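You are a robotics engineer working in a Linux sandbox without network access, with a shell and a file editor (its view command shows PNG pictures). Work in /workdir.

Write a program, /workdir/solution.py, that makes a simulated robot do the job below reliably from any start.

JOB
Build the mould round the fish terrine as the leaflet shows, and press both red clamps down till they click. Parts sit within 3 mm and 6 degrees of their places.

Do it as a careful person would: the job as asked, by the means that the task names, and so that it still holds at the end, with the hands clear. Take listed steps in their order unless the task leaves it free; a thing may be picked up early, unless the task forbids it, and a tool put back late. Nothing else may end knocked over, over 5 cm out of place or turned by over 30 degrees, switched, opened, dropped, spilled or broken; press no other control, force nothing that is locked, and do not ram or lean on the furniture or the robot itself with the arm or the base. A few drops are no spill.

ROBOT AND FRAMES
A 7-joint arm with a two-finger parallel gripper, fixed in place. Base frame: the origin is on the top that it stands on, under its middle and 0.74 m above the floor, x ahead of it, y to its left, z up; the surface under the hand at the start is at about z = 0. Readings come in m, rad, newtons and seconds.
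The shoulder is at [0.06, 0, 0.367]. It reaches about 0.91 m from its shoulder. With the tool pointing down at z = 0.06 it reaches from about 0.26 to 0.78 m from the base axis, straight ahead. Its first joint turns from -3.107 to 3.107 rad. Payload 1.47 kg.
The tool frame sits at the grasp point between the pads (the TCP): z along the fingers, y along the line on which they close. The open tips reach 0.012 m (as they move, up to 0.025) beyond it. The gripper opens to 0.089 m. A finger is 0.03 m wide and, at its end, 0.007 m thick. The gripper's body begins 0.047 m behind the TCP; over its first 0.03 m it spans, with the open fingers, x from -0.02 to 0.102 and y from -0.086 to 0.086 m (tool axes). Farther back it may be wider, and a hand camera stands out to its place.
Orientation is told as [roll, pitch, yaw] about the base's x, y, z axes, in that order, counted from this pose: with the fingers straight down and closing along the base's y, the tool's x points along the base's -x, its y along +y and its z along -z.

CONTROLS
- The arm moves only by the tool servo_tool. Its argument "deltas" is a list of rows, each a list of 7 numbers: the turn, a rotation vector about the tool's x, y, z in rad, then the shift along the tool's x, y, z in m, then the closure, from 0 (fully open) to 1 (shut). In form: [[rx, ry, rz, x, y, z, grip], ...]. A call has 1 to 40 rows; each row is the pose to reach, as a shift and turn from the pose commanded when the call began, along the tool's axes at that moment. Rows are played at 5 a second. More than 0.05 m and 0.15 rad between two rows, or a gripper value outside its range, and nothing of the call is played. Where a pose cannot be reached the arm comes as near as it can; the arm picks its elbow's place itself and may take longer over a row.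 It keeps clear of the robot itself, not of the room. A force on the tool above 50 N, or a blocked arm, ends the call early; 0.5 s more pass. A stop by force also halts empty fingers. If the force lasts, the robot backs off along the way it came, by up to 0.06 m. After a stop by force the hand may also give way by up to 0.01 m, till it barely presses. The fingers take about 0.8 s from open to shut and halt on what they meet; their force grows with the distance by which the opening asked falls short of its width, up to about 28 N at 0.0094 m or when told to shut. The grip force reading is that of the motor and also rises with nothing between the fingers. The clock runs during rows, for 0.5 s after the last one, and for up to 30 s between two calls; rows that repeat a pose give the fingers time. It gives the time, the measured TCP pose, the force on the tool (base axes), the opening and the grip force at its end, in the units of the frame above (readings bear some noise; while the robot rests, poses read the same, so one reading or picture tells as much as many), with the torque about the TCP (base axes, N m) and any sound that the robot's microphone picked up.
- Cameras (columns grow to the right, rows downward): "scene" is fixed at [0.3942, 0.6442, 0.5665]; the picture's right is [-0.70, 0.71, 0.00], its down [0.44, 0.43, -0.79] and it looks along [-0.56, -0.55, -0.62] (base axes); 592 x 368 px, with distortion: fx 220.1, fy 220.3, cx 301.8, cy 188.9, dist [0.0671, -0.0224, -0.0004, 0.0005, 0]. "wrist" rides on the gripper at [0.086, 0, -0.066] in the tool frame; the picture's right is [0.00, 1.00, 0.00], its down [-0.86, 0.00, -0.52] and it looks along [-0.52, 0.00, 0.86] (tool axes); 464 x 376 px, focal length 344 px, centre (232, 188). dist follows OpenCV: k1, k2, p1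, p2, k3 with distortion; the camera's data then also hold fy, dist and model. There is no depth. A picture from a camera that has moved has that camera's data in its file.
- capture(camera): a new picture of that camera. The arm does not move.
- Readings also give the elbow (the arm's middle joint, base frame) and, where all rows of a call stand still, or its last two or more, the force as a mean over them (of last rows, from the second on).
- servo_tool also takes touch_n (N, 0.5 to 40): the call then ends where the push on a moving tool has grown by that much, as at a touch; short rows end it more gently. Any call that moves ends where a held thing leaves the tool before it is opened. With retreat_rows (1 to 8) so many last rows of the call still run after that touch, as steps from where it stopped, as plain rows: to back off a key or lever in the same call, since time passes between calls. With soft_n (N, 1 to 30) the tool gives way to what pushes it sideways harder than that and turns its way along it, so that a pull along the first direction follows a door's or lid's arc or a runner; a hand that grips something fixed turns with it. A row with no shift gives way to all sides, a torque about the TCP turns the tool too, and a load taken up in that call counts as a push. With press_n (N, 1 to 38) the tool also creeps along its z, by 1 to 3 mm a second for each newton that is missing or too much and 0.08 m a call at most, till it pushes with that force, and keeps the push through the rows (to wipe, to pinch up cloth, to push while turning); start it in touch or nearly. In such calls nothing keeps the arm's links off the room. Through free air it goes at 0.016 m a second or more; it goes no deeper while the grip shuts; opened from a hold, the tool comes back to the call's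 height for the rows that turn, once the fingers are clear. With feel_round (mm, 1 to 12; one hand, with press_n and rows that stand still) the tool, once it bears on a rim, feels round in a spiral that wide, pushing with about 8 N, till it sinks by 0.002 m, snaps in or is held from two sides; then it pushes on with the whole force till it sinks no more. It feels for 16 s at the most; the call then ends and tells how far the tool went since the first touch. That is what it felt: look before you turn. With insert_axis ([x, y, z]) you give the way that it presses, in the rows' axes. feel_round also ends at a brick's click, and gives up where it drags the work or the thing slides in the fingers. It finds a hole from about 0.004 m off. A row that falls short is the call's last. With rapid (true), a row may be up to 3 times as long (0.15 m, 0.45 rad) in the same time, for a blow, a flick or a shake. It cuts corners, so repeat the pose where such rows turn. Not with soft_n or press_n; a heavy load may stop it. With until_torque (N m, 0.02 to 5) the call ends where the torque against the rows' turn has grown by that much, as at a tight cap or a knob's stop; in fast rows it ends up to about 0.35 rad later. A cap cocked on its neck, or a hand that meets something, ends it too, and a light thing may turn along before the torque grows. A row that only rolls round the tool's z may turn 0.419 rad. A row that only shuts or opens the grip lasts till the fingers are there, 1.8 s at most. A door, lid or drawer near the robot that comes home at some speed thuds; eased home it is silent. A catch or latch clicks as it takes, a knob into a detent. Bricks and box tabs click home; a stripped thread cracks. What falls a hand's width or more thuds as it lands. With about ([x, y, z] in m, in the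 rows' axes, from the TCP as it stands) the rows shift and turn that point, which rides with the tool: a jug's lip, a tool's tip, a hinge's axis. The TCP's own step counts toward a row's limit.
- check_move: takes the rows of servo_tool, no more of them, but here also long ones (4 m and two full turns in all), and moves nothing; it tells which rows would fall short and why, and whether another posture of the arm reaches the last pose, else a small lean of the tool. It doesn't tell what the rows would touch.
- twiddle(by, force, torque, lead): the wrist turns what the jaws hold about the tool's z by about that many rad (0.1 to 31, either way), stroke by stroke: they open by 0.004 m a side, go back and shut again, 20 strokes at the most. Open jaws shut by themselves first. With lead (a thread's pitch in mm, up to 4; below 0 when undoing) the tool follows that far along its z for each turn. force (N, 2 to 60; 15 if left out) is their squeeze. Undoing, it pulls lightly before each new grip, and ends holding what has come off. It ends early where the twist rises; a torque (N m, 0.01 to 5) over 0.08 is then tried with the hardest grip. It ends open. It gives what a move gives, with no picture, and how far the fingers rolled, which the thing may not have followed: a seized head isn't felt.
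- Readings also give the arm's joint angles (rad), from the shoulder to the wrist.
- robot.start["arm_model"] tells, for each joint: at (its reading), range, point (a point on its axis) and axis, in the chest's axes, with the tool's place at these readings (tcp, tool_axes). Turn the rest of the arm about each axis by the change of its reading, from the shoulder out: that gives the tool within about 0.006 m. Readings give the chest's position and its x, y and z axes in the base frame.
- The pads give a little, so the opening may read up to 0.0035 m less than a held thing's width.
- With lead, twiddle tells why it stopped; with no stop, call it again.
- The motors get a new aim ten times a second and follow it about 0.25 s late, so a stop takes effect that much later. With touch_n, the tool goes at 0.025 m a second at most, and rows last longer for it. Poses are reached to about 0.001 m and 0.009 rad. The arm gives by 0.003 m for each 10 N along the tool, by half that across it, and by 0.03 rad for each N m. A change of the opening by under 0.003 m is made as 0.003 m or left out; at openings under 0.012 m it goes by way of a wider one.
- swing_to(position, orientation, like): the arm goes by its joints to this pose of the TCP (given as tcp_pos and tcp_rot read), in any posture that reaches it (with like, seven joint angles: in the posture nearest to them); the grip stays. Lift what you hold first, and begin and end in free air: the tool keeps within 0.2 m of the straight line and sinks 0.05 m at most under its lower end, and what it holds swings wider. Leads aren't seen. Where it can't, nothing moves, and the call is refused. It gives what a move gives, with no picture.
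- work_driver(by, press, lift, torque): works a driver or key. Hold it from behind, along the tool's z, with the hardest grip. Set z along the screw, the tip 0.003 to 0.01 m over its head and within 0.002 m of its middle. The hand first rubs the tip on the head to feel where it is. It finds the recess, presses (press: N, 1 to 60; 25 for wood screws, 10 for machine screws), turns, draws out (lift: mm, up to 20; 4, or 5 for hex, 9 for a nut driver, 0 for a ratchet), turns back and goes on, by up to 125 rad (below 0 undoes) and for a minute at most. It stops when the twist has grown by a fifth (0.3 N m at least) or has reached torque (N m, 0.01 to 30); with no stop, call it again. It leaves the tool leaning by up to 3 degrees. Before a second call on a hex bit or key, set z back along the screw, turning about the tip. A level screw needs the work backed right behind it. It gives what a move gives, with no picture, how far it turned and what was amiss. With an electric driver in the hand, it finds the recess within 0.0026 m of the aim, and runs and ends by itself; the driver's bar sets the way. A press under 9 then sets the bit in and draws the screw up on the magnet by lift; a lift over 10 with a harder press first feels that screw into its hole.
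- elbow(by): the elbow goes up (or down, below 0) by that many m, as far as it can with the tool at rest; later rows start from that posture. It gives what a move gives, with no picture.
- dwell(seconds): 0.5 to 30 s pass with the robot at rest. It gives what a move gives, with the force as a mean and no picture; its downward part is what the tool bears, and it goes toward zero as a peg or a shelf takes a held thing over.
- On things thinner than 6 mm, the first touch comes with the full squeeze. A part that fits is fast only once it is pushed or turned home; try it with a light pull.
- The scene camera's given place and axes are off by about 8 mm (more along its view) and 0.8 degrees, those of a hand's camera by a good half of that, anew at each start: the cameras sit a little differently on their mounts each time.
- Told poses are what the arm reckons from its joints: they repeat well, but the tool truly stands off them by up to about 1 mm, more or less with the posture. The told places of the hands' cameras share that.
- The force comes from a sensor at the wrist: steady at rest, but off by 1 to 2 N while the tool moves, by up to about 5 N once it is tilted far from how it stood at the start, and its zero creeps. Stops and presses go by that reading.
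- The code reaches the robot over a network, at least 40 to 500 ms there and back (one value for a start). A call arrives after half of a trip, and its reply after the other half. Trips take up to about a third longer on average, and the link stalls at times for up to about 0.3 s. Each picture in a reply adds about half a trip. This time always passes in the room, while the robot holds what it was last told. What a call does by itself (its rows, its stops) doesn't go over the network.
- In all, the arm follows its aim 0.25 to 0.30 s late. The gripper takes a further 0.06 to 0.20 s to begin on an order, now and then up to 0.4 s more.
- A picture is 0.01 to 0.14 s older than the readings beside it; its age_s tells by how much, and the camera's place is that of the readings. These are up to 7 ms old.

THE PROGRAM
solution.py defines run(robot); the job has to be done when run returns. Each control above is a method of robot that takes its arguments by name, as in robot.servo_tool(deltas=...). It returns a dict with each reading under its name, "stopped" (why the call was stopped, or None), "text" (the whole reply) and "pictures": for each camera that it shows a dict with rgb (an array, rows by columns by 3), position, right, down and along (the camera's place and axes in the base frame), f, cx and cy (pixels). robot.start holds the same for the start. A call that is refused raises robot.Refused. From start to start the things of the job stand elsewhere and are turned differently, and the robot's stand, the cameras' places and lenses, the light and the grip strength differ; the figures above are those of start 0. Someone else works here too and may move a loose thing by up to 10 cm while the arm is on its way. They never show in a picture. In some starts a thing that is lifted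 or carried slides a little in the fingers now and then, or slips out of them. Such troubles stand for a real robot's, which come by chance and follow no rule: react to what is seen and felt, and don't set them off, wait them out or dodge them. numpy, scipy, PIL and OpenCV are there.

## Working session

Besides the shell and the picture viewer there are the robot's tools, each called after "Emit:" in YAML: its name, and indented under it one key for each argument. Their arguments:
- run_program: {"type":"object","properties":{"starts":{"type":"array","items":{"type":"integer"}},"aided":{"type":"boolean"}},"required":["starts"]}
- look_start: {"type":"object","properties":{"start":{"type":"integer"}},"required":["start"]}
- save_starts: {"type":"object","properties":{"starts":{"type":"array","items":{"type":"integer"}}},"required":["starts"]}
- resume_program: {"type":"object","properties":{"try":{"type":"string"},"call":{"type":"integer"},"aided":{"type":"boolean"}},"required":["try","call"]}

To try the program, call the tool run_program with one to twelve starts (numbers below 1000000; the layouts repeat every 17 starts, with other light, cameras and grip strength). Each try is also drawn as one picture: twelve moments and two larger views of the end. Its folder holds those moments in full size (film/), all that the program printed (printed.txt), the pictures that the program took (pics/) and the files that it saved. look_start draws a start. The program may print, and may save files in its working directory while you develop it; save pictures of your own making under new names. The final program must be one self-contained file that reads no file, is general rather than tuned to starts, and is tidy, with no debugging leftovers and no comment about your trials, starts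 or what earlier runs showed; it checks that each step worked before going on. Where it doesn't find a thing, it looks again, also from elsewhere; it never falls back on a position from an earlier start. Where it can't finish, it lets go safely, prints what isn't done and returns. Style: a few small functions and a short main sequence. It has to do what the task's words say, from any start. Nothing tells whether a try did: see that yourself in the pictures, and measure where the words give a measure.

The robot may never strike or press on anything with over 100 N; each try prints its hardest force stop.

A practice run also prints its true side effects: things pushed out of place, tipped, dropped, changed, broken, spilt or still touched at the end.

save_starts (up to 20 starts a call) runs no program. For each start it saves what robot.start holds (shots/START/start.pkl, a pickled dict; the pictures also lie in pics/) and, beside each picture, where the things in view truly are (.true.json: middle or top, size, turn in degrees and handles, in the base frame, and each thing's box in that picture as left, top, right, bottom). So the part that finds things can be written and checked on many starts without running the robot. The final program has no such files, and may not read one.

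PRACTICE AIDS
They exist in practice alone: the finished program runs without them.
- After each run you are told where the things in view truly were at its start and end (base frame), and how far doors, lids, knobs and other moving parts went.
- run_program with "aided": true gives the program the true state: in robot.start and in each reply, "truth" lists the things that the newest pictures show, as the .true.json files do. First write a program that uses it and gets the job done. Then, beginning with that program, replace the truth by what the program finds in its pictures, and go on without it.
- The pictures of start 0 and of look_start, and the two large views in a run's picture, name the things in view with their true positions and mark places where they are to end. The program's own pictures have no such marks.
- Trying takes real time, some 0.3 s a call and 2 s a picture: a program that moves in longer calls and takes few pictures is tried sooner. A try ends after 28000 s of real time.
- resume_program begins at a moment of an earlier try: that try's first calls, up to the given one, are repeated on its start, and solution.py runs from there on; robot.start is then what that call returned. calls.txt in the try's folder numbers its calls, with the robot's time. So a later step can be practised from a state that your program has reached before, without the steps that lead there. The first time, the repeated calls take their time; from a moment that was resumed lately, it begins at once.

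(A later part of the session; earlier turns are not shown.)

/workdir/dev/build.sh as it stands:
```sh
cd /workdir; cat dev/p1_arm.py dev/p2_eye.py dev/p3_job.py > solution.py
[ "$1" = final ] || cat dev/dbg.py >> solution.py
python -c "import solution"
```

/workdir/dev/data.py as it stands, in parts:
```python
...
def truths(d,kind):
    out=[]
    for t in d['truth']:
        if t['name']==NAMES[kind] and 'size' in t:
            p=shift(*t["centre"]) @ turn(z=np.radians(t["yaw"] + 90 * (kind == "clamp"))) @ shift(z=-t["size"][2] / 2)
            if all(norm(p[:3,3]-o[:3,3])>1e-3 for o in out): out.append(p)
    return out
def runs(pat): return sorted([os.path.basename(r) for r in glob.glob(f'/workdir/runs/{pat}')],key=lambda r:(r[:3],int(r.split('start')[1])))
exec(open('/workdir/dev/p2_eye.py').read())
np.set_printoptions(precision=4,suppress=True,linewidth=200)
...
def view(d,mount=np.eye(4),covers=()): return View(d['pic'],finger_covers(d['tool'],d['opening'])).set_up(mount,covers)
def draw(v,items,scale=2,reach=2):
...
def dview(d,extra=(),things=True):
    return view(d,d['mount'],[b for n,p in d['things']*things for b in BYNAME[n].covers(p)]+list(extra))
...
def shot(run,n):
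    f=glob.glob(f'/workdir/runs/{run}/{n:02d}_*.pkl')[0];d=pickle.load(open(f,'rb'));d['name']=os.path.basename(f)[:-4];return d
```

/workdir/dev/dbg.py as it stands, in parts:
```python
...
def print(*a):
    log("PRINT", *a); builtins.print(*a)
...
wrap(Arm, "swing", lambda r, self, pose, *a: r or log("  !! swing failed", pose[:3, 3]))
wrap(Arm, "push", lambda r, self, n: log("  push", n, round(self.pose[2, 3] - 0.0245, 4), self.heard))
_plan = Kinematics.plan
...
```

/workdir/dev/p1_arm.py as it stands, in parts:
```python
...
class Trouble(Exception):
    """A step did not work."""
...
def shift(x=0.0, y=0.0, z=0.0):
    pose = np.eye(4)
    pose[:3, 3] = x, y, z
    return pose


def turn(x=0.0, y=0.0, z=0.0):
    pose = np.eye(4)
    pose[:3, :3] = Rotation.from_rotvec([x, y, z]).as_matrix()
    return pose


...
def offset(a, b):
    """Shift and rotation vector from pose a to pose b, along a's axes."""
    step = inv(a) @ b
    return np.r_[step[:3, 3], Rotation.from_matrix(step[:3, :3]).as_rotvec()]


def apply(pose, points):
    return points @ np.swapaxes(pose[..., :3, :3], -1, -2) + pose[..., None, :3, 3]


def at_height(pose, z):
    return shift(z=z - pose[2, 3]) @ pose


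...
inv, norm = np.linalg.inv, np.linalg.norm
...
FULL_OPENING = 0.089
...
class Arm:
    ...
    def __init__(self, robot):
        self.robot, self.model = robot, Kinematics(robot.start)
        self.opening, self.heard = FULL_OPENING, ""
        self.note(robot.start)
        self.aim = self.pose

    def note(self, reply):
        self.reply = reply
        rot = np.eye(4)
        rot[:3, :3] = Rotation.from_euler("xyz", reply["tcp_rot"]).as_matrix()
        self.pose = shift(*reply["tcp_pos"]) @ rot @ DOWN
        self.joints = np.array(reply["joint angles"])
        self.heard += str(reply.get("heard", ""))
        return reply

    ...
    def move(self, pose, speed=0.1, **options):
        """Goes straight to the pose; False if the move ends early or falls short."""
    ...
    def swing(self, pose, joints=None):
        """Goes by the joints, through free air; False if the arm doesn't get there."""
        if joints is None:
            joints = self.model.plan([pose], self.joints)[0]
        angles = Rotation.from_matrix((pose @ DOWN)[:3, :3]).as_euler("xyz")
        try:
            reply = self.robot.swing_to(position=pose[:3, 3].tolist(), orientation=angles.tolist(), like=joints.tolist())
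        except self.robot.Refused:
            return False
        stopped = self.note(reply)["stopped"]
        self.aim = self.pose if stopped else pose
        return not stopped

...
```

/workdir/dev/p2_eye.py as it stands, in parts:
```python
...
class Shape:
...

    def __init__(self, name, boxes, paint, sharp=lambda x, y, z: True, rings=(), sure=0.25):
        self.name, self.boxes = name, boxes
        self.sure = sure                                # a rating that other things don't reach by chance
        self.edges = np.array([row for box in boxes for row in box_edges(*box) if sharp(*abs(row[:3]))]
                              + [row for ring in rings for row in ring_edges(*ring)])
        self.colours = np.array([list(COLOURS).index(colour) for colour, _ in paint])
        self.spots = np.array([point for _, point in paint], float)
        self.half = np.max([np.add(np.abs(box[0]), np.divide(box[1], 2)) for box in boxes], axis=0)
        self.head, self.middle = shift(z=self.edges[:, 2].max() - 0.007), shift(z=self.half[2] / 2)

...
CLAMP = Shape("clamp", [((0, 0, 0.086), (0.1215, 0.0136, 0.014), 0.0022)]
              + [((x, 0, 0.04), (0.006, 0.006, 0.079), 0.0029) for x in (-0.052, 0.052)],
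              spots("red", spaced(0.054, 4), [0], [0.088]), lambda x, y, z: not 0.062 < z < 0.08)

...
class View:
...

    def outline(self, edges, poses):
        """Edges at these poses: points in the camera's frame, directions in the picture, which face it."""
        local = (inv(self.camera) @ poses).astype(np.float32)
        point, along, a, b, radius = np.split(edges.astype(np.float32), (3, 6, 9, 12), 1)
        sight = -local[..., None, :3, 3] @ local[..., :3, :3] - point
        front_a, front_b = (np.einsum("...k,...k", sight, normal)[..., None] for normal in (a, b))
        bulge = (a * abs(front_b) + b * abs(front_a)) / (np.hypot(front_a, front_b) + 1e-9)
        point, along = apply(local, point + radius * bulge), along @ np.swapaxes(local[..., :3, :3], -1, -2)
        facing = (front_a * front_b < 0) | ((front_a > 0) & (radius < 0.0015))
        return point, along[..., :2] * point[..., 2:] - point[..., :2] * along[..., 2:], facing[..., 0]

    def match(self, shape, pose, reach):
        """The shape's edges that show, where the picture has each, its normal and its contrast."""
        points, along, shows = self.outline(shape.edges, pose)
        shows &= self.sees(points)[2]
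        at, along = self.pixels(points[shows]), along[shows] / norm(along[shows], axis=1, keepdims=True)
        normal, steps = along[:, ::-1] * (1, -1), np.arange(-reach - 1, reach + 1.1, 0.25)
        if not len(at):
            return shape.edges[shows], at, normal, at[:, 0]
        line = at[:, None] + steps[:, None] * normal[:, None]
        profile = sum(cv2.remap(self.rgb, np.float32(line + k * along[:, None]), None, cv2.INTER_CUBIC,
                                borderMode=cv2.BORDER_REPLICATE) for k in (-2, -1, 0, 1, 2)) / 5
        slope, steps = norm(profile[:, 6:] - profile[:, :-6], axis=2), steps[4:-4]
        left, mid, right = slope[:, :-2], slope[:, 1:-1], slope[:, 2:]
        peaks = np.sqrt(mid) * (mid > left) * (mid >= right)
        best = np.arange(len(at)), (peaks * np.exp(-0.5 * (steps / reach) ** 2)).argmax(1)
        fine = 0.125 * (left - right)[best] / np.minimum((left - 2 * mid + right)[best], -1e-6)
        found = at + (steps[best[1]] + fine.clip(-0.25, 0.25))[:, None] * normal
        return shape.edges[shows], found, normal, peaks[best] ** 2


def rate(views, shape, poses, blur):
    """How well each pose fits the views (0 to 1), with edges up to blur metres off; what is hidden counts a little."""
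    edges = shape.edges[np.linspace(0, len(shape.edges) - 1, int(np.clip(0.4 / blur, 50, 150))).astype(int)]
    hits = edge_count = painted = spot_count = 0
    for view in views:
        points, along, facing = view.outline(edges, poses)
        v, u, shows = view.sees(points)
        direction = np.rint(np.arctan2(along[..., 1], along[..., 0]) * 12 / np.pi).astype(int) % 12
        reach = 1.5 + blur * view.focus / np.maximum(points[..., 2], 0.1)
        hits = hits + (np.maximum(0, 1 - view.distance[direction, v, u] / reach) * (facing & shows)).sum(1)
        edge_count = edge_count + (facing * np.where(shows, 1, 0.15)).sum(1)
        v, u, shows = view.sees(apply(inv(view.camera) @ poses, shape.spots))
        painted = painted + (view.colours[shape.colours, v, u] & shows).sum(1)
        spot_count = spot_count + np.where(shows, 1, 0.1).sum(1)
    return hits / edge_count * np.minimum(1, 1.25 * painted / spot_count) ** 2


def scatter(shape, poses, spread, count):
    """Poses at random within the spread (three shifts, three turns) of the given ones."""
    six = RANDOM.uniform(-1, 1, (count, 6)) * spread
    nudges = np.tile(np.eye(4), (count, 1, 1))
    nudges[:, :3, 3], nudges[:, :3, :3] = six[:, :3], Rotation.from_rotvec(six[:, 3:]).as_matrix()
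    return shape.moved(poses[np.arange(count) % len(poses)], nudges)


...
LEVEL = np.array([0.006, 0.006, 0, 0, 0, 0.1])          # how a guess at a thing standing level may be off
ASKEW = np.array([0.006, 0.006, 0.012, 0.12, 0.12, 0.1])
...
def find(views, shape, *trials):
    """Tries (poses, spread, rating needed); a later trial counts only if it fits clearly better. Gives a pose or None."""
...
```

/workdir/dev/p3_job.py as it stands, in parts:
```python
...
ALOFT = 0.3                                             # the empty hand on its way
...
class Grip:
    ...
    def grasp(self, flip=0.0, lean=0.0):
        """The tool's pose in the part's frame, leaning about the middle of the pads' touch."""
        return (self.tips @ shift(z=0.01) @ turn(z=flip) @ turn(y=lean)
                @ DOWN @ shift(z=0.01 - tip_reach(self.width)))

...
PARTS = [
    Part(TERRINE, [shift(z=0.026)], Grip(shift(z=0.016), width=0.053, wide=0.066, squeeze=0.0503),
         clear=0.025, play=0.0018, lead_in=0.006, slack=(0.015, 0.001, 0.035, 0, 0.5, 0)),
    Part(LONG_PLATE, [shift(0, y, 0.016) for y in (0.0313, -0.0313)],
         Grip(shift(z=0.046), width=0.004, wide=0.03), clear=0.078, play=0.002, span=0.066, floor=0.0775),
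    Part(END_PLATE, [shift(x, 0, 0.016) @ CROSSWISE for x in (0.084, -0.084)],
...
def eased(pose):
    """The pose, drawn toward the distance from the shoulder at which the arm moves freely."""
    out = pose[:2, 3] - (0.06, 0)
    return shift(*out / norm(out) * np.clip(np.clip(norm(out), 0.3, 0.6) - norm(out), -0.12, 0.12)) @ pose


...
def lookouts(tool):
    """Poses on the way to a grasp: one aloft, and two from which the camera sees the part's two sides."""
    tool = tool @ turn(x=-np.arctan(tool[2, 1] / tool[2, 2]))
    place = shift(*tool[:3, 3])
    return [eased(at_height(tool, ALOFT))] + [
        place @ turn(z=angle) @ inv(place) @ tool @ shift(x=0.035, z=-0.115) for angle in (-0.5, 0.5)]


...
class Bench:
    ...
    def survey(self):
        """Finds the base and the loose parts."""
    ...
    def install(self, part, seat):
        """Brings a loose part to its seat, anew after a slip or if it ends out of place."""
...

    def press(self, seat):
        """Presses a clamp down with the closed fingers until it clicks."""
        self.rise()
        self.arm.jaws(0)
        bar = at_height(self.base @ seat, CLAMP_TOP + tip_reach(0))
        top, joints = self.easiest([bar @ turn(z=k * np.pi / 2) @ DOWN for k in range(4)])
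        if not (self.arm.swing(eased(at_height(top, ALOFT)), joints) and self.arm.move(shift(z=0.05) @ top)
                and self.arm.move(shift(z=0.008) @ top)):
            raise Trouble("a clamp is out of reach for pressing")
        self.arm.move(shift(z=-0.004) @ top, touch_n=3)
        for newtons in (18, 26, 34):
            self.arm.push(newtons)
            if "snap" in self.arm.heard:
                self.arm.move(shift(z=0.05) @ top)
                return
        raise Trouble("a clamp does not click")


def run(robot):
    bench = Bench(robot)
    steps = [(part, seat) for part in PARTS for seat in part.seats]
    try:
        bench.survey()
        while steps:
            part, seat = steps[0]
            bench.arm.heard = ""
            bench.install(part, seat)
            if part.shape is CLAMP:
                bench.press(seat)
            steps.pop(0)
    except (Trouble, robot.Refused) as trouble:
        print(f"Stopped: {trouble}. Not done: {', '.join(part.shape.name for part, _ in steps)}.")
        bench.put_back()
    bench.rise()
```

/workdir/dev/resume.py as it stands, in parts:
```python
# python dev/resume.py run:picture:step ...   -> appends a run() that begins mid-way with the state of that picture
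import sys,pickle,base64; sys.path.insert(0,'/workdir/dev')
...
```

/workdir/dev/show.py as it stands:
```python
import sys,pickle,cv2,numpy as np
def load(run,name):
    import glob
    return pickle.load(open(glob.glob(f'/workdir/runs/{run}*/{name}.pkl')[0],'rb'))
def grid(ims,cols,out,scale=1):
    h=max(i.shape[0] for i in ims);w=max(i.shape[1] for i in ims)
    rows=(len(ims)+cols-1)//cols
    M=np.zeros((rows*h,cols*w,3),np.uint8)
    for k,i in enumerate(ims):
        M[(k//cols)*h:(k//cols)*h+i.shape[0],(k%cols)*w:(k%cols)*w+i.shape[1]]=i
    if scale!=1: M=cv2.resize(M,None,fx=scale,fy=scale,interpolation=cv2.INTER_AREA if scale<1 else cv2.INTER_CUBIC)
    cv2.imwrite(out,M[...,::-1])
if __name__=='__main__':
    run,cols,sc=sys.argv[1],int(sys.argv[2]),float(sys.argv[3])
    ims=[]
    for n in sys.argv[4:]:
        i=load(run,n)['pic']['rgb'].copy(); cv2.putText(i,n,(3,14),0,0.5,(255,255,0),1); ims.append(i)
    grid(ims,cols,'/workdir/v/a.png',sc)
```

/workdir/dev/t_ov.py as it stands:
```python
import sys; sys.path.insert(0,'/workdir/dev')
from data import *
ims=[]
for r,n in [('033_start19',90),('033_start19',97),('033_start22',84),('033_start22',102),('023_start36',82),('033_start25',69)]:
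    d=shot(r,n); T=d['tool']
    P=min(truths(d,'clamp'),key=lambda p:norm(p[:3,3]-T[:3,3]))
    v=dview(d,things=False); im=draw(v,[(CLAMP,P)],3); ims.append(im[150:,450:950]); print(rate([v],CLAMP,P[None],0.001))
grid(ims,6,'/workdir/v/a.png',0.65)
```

View /workdir/v/a.png

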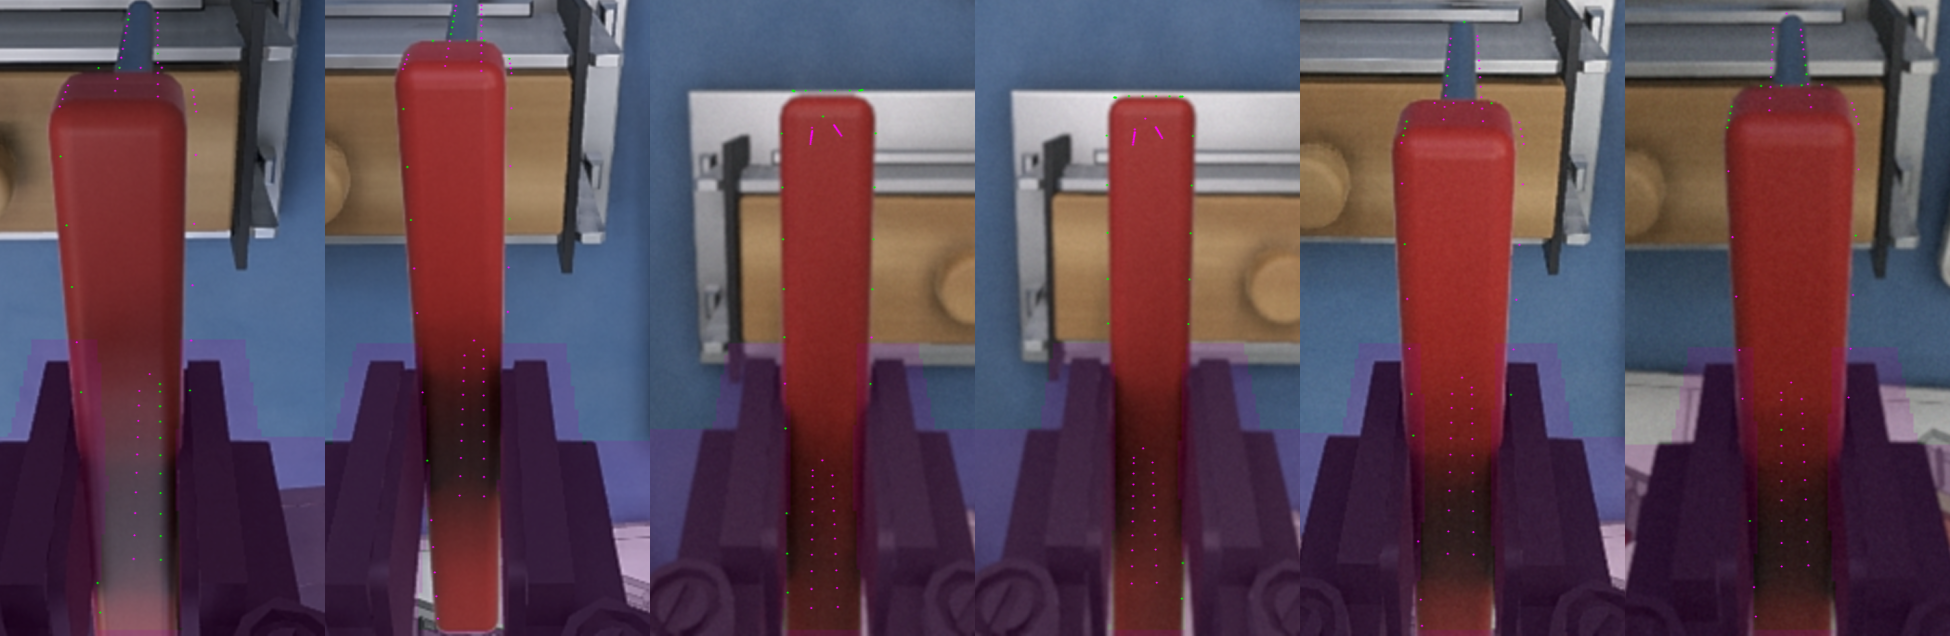

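```bash
cd /workdir; cp dev/p2_eye.py dev/p2_033.py; python - <<'E'
p='dev/p2_eye.py'; s=open(p).read()
def rep(a,b):
    global s
    assert s.count(a)==1,(s.count(a),a); s=s.replace(a,b)
rep("rings=(), sure=0.25):","rings=(), sure=0.25, roof=None):")
rep("""        self.edges = np.array([row for box""","""        self.roof = roof                                # the corner of a level face that hides what is under it
        self.edges = np.array([row for box""")
rep("""lambda x, y, z: not 0.062 < z < 0.08)""","""lambda x, y, z: not 0.062 < z < 0.08, roof=(0.062, 0.008, 0.08))""")
rep("""    def outline(self, edges, poses):""","""    def outline(self, edges, poses, roof=None):""")
rep("""        point, along = apply(local, point + radius * bulge), along @ np.swapaxes(local[..., :3, :3], -1, -2)
        facing = (front_a * front_b < 0) | ((front_a > 0) & (radius < 0.0015))
""","""        facing = (front_a * front_b < 0) | ((front_a > 0) & (radius < 0.0015))
        if roof:
            way = (roof[2] - point[:, 2:]) / np.maximum(sight[..., 2:], 1e-6)
            facing &= (way < 0) | (abs(point + way * sight)[..., :2] > roof[:2]).any(-1, keepdims=True)
        point, along = apply(local, point + radius * bulge), along @ np.swapaxes(local[..., :3, :3], -1, -2)
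""")
rep("points, along, shows = self.outline(shape.edges, pose)","points, along, shows = self.outline(shape.edges, pose, shape.roof)")
rep("points, along, facing = view.outline(edges, poses)","points, along, facing = view.outline(edges, poses, shape.roof)")
open(p,'w').write(s)
E
OMP_NUM_THREADS=1 python dev/t_inhand.py;  python dev/t_ov.py
```

```text
147 [ 0.0973 -0.1041 -0.8082] [0.7518 0.9003 1.9334]
020_start2 101_clamp_put.pkl 0 0.0 [ 0.6 -1.3 -2.7] -1.3 0.014
020_start2 97_clamp_put.pkl 0 -0.0 [ 0.5 -1.5 -2.9] -1.3 0.014
020_start2 99_clamp_put.pkl 0 -0.07 [ 0.5 -0.8 -3.1] -1.5 0.014
023_start35 76_clamp_put.pkl 0 0.0 [ 0.6 -0.  -2.8] -1.2 0.0141
023_start36 76_clamp_put.pkl 0 -0.0 [ 0.1 -1.7 -1.5] -1.7 0.014
023_start36 82_clamp_put.pkl 0 -0.0 [ 0.7 -1.  -2.7] -0.6 0.014
023_start36 83_clamp_put.pkl 0 -0.0 [ 0.3 -0.8 -2.6] -1.1 0.014
023_start38 81_clamp_put.pkl 0 -0.0 [ 0.  -0.1  3.5] 4.5 0.0141
023_start38 89_clamp_put.pkl 0 -0.0 [ 0.1 -0.5  3. ] 5.7 0.0141
023_start40 83_clamp_put.pkl 0 0.0 [ 0.5 -1.9 -0.1] -0.2 0.014
023_start41 80_clamp_put.pkl 0 0.0 [ 0.8 -0.3 -2.6] 4.3 0.014
023_start43 76_clamp_put.pkl 0 -0.0 [0.  0.3 3.8] 5.3 0.014
023_start43 77_clamp_put.pkl 0 -0.0 [ 0.8 -0.3  3.9] 5.2 0.014
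023_start44 69_clamp_put.pkl 0 0.0 [-0.   0.2 -3.9] 10.7 0.0139
023_start44 70_clamp_put.pkl 0 -0.0 [ 0.3 -0.3 -2.3] 11.0 0.0139
023_start45 70_clamp_put.pkl 0 -0.0 [-1.   0.5 -2.8] -0.6 0.014
031_start37 199_clamp_put.pkl 0 -0.0 [ 0.8  0.1 -1.7] 10.7 0.0192
031_start38 246_clamp_put.pkl 0 -0.0 [-2.1  0.1 -2. ] 12.2 0.0144
031_start38 247_clamp_put.pkl 0 0.0 [-2.6  0.2 -0.5] 12.2 0.0144
031_start41 110_clamp_put.pkl 0 -0.0 [ 1.2 -1.2 -3.4] 2.3 0.014
031_start41 128_clamp_put.pkl 0 0.0 [ 1.1 -0.8 -0.7] 10.8 0.0144
031_start41 129_clamp_put.pkl 0 -0.0 [ 0.9 -0.9 -0.8] 11.1 0.0144
032_start39 201_clamp_put.pkl 0.3 0.3 [1.5 0.7 3.7] 3.0 0.014
032_start39 208_clamp_put.pkl 0.15 0.15 [-0.5  1.1  2.6] 2.0 0.014
032_start42 145_clamp_put.pkl 0 0.0 [ 0.  -1.6 -2. ] 7.4 0.014
033_start19 100_clamp_put.pkl 0 0.0 [-0.3  0.2 -2.2] 18.6 0.014
033_start19 101_clamp_put.pkl 0 0.0 [ 0.   1.4 -1.1] 18.4 0.014
033_start19 102_clamp_put.pkl 0 -0.0 [ 0.1  4.8 -1.9] 17.3 0.014
033_start19 103_clamp_put.pkl 0 -0.0 [-0.3  4.4 -1.6] 17.6 0.014
033_start19 90_clamp_put.pkl 0 -0.0 [ 0.8 -0.9 -6.2] -0.6 0.014
033_start19 97_clamp_put.pkl 0 -0.0 [ 0.6 -1.  -2.3] 18.3 0.014
033_start19 98_clamp_put.pkl 0 -0.0 [ 1.2 -0.9 -0.5] 18.5 0.014
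033_start19 99_clamp_put.pkl 0 0.01 [ 0.3 -0.2  0. ] 18.6 0.014
033_start20 76_clamp_put.pkl 0 -0.0 [ 0.  -0.2 -2.7] -1.2 0.014
033_start22 102_clamp_put.pkl 0.3 0.3 [ 0.6  0.6 -2.2] 10.7 0.0141
033_start22 103_clamp_put.pkl 0.3 0.3 [ 0.6  0.3 -2.2] 10.4 0.0141
033_start22 104_clamp_put.pkl 0.3 0.3 [ 0.3  1.2 -3.2] 10.5 0.0141
033_start22 105_clamp_put.pkl 0.3 0.3 [ 0.8  0.5 -3. ] 10.8 0.0141
033_start22 111_clamp_put.pkl 0.3 0.3 [-1.7  1.5 -3. ] 4.2 0.0141
033_start22 112_clamp_put.pkl 0.3 0.3 [-1.1  1.5  2.8] 4.1 0.0141
033_start22 113_clamp_put.pkl 0.3 0.3 [-1.1  0.4  3.5] 4.6 0.0141
033_start22 84_clamp_put.pkl 0.3 0.3 [ 1.4 -0.4  3.1] 2.1 0.0141
033_start22 85_clamp_put.pkl 0.3 0.3 [1.2 0.2 3.1] 2.3 0.0141
033_start22 93_clamp_put.pkl 0.3 0.3 [0.9 1.2 2.6] 4.1 0.0141
033_start22 94_clamp_put.pkl 0.3 0.3 [ 1.1 -0.3  9.1] 9.3 0.0141
033_start22 95_clamp_put.pkl 0.3 0.3 [ 0.9  0.8 -1.1] 9.5 0.0141
033_start22 96_clamp_put.pkl 0.3 0.3 [ 1.3  1.1 -3.5] 8.8 0.0141
033_start26 78_clamp_put.pkl 0 -0.0 [-0.3 -0.2 -2.6] -0.2 0.014
[0.1337]
[0.539]
[0.8176]
[0.6954]
[0.5044]
[0.6078]
```

```bash
cd /workdir; cat > dev/t_z.py <<'E'
import sys; sys.path.insert(0,'/workdir/dev')
from data import *
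exec(open('/workdir/dev/p3_job.py').read())
ims=[]
for r,n,l in [('033_start19',90,0),('033_start22',94,0.3),('023_start44',69,0),('023_start43',76,0),('033_start22',84,0.3)]:
    d=shot(r,n); T=d['tool']; M=T@inv(PARTS[-1].grip.grasp(0,l))
    if M[2,2]<0.98: M=T@inv(PARTS[-1].grip.grasp(0,-l))
    P=min(truths(d,'clamp'),key=lambda p:norm(p[:3,3]-T[:3,3])); print(r,n,'true',(inv(M)@P)[:3,3])
    v=dview(d,things=False)
    ys=np.arange(-2,2.1,0.25)*1e-3; zs=np.arange(2,-16,-1)*1e-3
    R=np.array([rate([v],CLAMP,np.array([M@shift(0,y,z) for y in ys]),0.001) for z in zs])
    print(R.max(1).round(2)); print(ys[R.argmax(1)]*1e3)
    k=np.unravel_index(R.argmax(),R.shape)
    im=draw(v,[(CLAMP,M@shift(0,ys[k[1]],zs[k[0]]))],3); ims.append(im[100:700,520:880])
grid(ims,6,'/workdir/v/a.png',1)
E
python dev/t_z.py
```

```text
033_start19 90 true [-0.0008  0.0003  0.0006]
[0.34 0.37 0.4  0.38 0.37 0.35 0.43 0.43 0.43 0.4  0.24 0.22 0.22 0.21 0.26 0.25 0.3  0.3 ]
[-0.75 -0.75 -0.75 -0.75 -0.75 -0.75 -0.75 -0.5  -0.75 -0.75 -0.75 -0.75 -0.75 -0.75 -0.5  -0.5  -0.75 -0.5 ]
033_start22 94 true [-0.0011 -0.0024 -0.0093]
[0.54 0.53 0.52 0.54 0.56 0.55 0.58 0.6  0.59 0.59 0.61 0.64 0.65 0.65 0.65 0.67 0.65 0.63]
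[-0.5  -0.5  -0.5  -0.25 -0.25 -0.25  0.    0.    0.    0.5   0.25  0.25  0.5   0.5   0.5   0.5   0.5   0.5 ]
023_start44 69 true [ 0.0002 -0.0001 -0.0107]
[0.42 0.47 0.52 0.56 0.56 0.59 0.63 0.68 0.67 0.7  0.72 0.69 0.7  0.72 0.75 0.82 0.83 0.84]
[0.25 0.75 0.25 0.25 0.   0.   0.   0.   0.   0.   0.   0.   0.   0.   0.   0.   0.   0.  ]
023_start43 76 true [-0.0001 -0.0004 -0.0053]
[0.66 0.64 0.66 0.66 0.65 0.68 0.72 0.72 0.75 0.77 0.78 0.76 0.73 0.69 0.67 0.64 0.58 0.54]
[ 0.    0.    0.    0.    0.    0.    0.    0.    0.    0.    0.    0.    0.   -0.25 -0.25 -0.25 -0.25 -0.25]
033_start22 84 true [-0.0014  0.0009 -0.0021]
[0.56 0.59 0.57 0.59 0.6  0.6  0.61 0.62 0.63 0.59 0.58 0.59 0.6  0.58 0.59 0.59 0.57 0.54]
[0.5  0.5  0.5  0.5  0.5  0.5  0.5  0.5  0.5  0.5  0.75 0.5  0.5  0.5  0.5  0.5  0.5  0.5 ]
```

View /workdir/v/a.png

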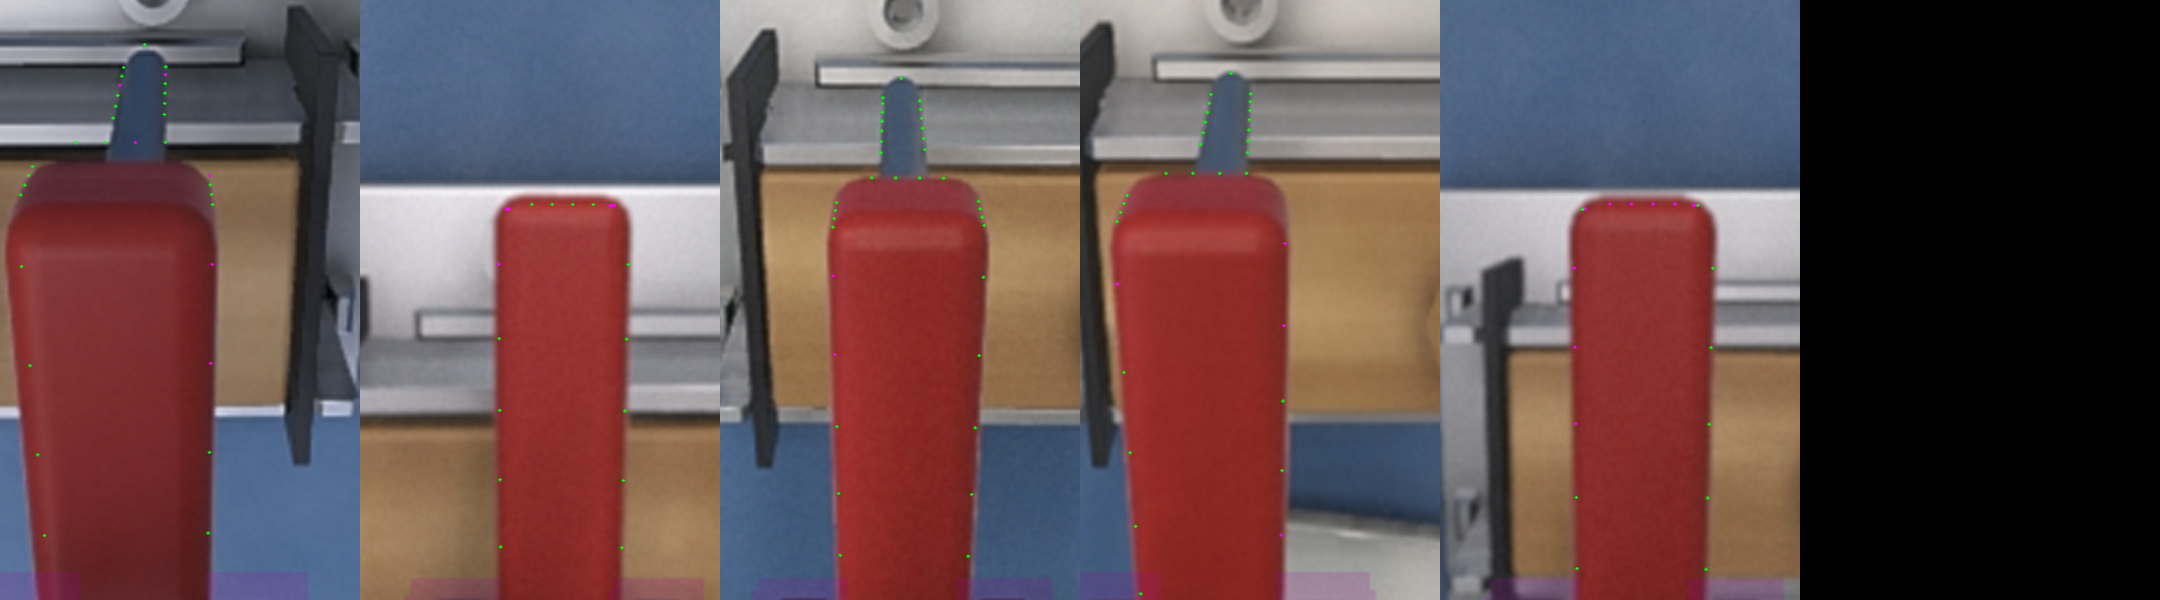

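```bash
cd /workdir; cat > dev/t_chk.py <<'E'
import sys; sys.path.insert(0,'/workdir/dev')
from data import *
exec(open('/workdir/dev/p3_job.py').read())
from multiprocessing import Pool
def one(a):
    r,fs=a
    ds=[pickle.load(open(f,'rb')) for f in fs]; d=ds[0]
    ts=[t for t in d['truth'] if t['name']=='bridge clamp' and 'size' in t]
    if not ts: return
    mid=(ds[0]['tool']+ds[1]['tool'])[:2,3]/2
    seats=[d['base']@s for s in PARTS[-1].seats]; seat=min(seats,key=lambda s:norm(s[:2,3]-mid))
    t=min(ts,key=lambda t:norm(np.array(t['centre'])[:2]-seat[:2,3]))
    views=[dview(x) for x in ds]; shape=CLAMP; guess=seat
    nearby = scatter(shape, guess[None], ASKEW * (5, 5, 1, 1, 1, 3), 5000)
    P=find(views, shape, ([guess], LEVEL / 2, 0.33), ([guess], ASKEW / 2, 0.33),(nearby, ASKEW, shape.sure + 0.06))
    if P is None: return r,os.path.basename(fs[0]),None,t['tilt']
    o=offset(seat@shape.middle,P@shape.middle); to=(inv(seat)@np.r_[t['centre'],1])[:3]*1e3
    return r,os.path.basename(fs[0]),(o[:3]*1e3).round(1),o[3:].round(2),'true',to.round(0),t['tilt'],round(float(rate(views,shape,P[None],0.001)[0]),2)
jobs=[]
for r in runs('03[1-3]*')+runs('023*'):
    fs=sorted(glob.glob(f'/workdir/runs/{r}/*clamp_check.pkl'),key=lambda f:int(os.path.basename(f).split('_')[0]))
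    jobs+=[(r,fs[k:k+2]) for k in range(0,len(fs)-1,2)]
with Pool(2) as p: res=[x for x in p.map(one,jobs) if x]
print(len(res),np.percentile([x[-1] for x in res if x[2] is not None],[0,10,50,90]))
for x in res:
    if x[2] is None or x[-2]>1 or abs(x[2]).max()>1.5 or abs(x[3]).max()>0.03: print(*x)
E
OMP_NUM_THREADS=1 python dev/t_chk.py
```

```text
59 [0.65 0.69 0.74 0.77]
032_start39 203_clamp_check.pkl [ -0.3 -12.3  -2.1] [-0.03  0.   -0.  ] true [ -1. -13.  45.] 1 0.9
033_start19 104_clamp_check.pkl [ 1.1 -7.8 -2.4] [-0.11  0.01  0.  ] true [ 2. -7. 45.] 6 0.76
033_start22 88_clamp_check.pkl [-0.9 -4.9  0. ] [0. 0. 0.] true [-1. -9. 45.] 6 0.79
033_start22 97_clamp_check.pkl [-0.2 -3.4  0. ] [0. 0. 0.] true [ 1. -8. 45.] 7 0.76
033_start22 106_clamp_check.pkl [-0.7 -3.8  0. ] [0. 0. 0.] true [ 0. -8. 45.] 7 0.76
033_start22 115_clamp_check.pkl [1.5 1.9 0. ] [0. 0. 0.] true [ 1. -6. 46.] 11 0.77
```

```bash
cd /workdir; python - <<'E'
def edit(p,pairs):
    s=open(p).read()
    for a,b in pairs:
        assert s.count(a)==1,(s.count(a),a); s=s.replace(a,b)
    open(p,'w').write(s)
edit('dev/p1_arm.py',[
("""        self.opening, self.heard = FULL_OPENING, ""
""","""        self.opening = FULL_OPENING
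        self.clicks = []                                # the tool's poses at which a click was heard
"""),
("""        self.heard += str(reply.get("heard", ""))
""","""        if "snap" in str(reply.get("heard")):
            self.clicks.append(self.pose)
"""),
("""            reply = self.robot.swing_to(position=pose[:3, 3].tolist(), orientation=angles.tolist(), like=joints.tolist())
""","""            reply = self.robot.swing_to(position=pose[:3, 3].tolist(), orientation=angles.tolist(),
                                        like=joints.tolist())
""")])
edit('dev/p3_job.py',[
("""    place = shift(*tool[:3, 3])
    return [eased(at_height(tool, ALOFT))] + [
        place @ turn(z=angle) @ inv(place) @ tool @ shift(x=0.035, z=-0.115) for angle in (-0.5, 0.5)]
""","""    place, lean = shift(*tool[:3, 3]), max(0, tool[2, 0])
    return [eased(at_height(tool, ALOFT))] + [
        place @ turn(z=angle) @ inv(place) @ tool @ shift(0.035, -0.2 * angle * lean, -0.115) for angle in (-0.5, 0.5)]
"""),
('''    def press(self, seat):
        """Presses a clamp down with the closed fingers until it clicks."""
''','''    def clicked(self, seat):
        return any(abs((inv(self.base @ seat) @ tool)[1, 3]) < 0.015 for tool in self.arm.clicks)

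    def press(self, seat):
        """Presses a clamp down with the closed fingers; whether it has clicked."""
'''),
("""            if "snap" in self.arm.heard:
                self.arm.move(shift(z=0.05) @ top)
                return
        raise Trouble("a clamp does not click")
""","""            if self.clicked(seat):
                break
        self.arm.move(shift(z=0.05) @ top)
        return self.clicked(seat)

    def fasten(self, part, seat):
        \"\"\"Presses a clamp home; sets it in anew if it doesn't click.\"\"\"
        for _ in range(3):
            if self.press(seat):
                return
            self.built = [(shape, other) for shape, other in self.built if norm((other - seat)[:3, 3]) > 0.001]
            self.loose.append((part.shape, self.base @ seat))
            self.install(part, seat)
        raise Trouble("a clamp does not click")
"""),
("""    steps = [(part, seat) for part in PARTS for seat in part.seats]
    try:
        bench.survey()
        while steps:
            part, seat = steps[0]
            bench.arm.heard = ""
            bench.install(part, seat)
            if part.shape is CLAMP:
                bench.press(seat)
            steps.pop(0)
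    except (Trouble, robot.Refused) as trouble:
        print(f"Stopped: {trouble}. Not done: {', '.join(part.shape.name for part, _ in steps)}.")
""","""    steps = [(bench.install, part, seat) for part in PARTS for seat in part.seats]
    steps += [(bench.fasten, part, seat) for _, part, seat in steps if part.shape is CLAMP]
    try:
        bench.survey()
        while steps:
            step, part, seat = steps[0]
            step(part, seat)
            steps.pop(0)
    except (Trouble, robot.Refused) as trouble:
        print(f"Stopped: {trouble}. Not done:", ", ".join(f"{s.__name__} {p.shape.name}" for s, p, _ in steps))
""")])
edit('dev/dbg.py',[("round(self.pose[2, 3] - 0.0245, 4), self.heard))","round(self.pose[2, 3] - 0.0245, 4), self.reply.get('heard')))")])
edit('dev/resume.py',[("""            bench.arm.heard = ""
""",""),("bench.press(seat)","bench.fasten(part, seat)")])
E
sh dev/build.sh; grep -h -o "heard.*" runs/033_start17/calls.txt | sort | uniq -c; grep -h -o -E "(snap|thud|click)[a-z ,]*$" runs/0[23]*/log.txt | sort | uniq -c; cat dev/drop.sh
```

```text
     54 snap
      5 thud
      3 thudsnap
      1 thudthudsnap
cd /workdir; sh dev/build.sh
echo "KINDS, SEED, FAR = $1, ${2:-0}, ${3:-0.5}" >> solution.py
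echo "import builtins; builtins.print = lambda *a, **k: None" >> solution.py
cat dev/x_drop.py >> solution.py; python -c "import solution"
```

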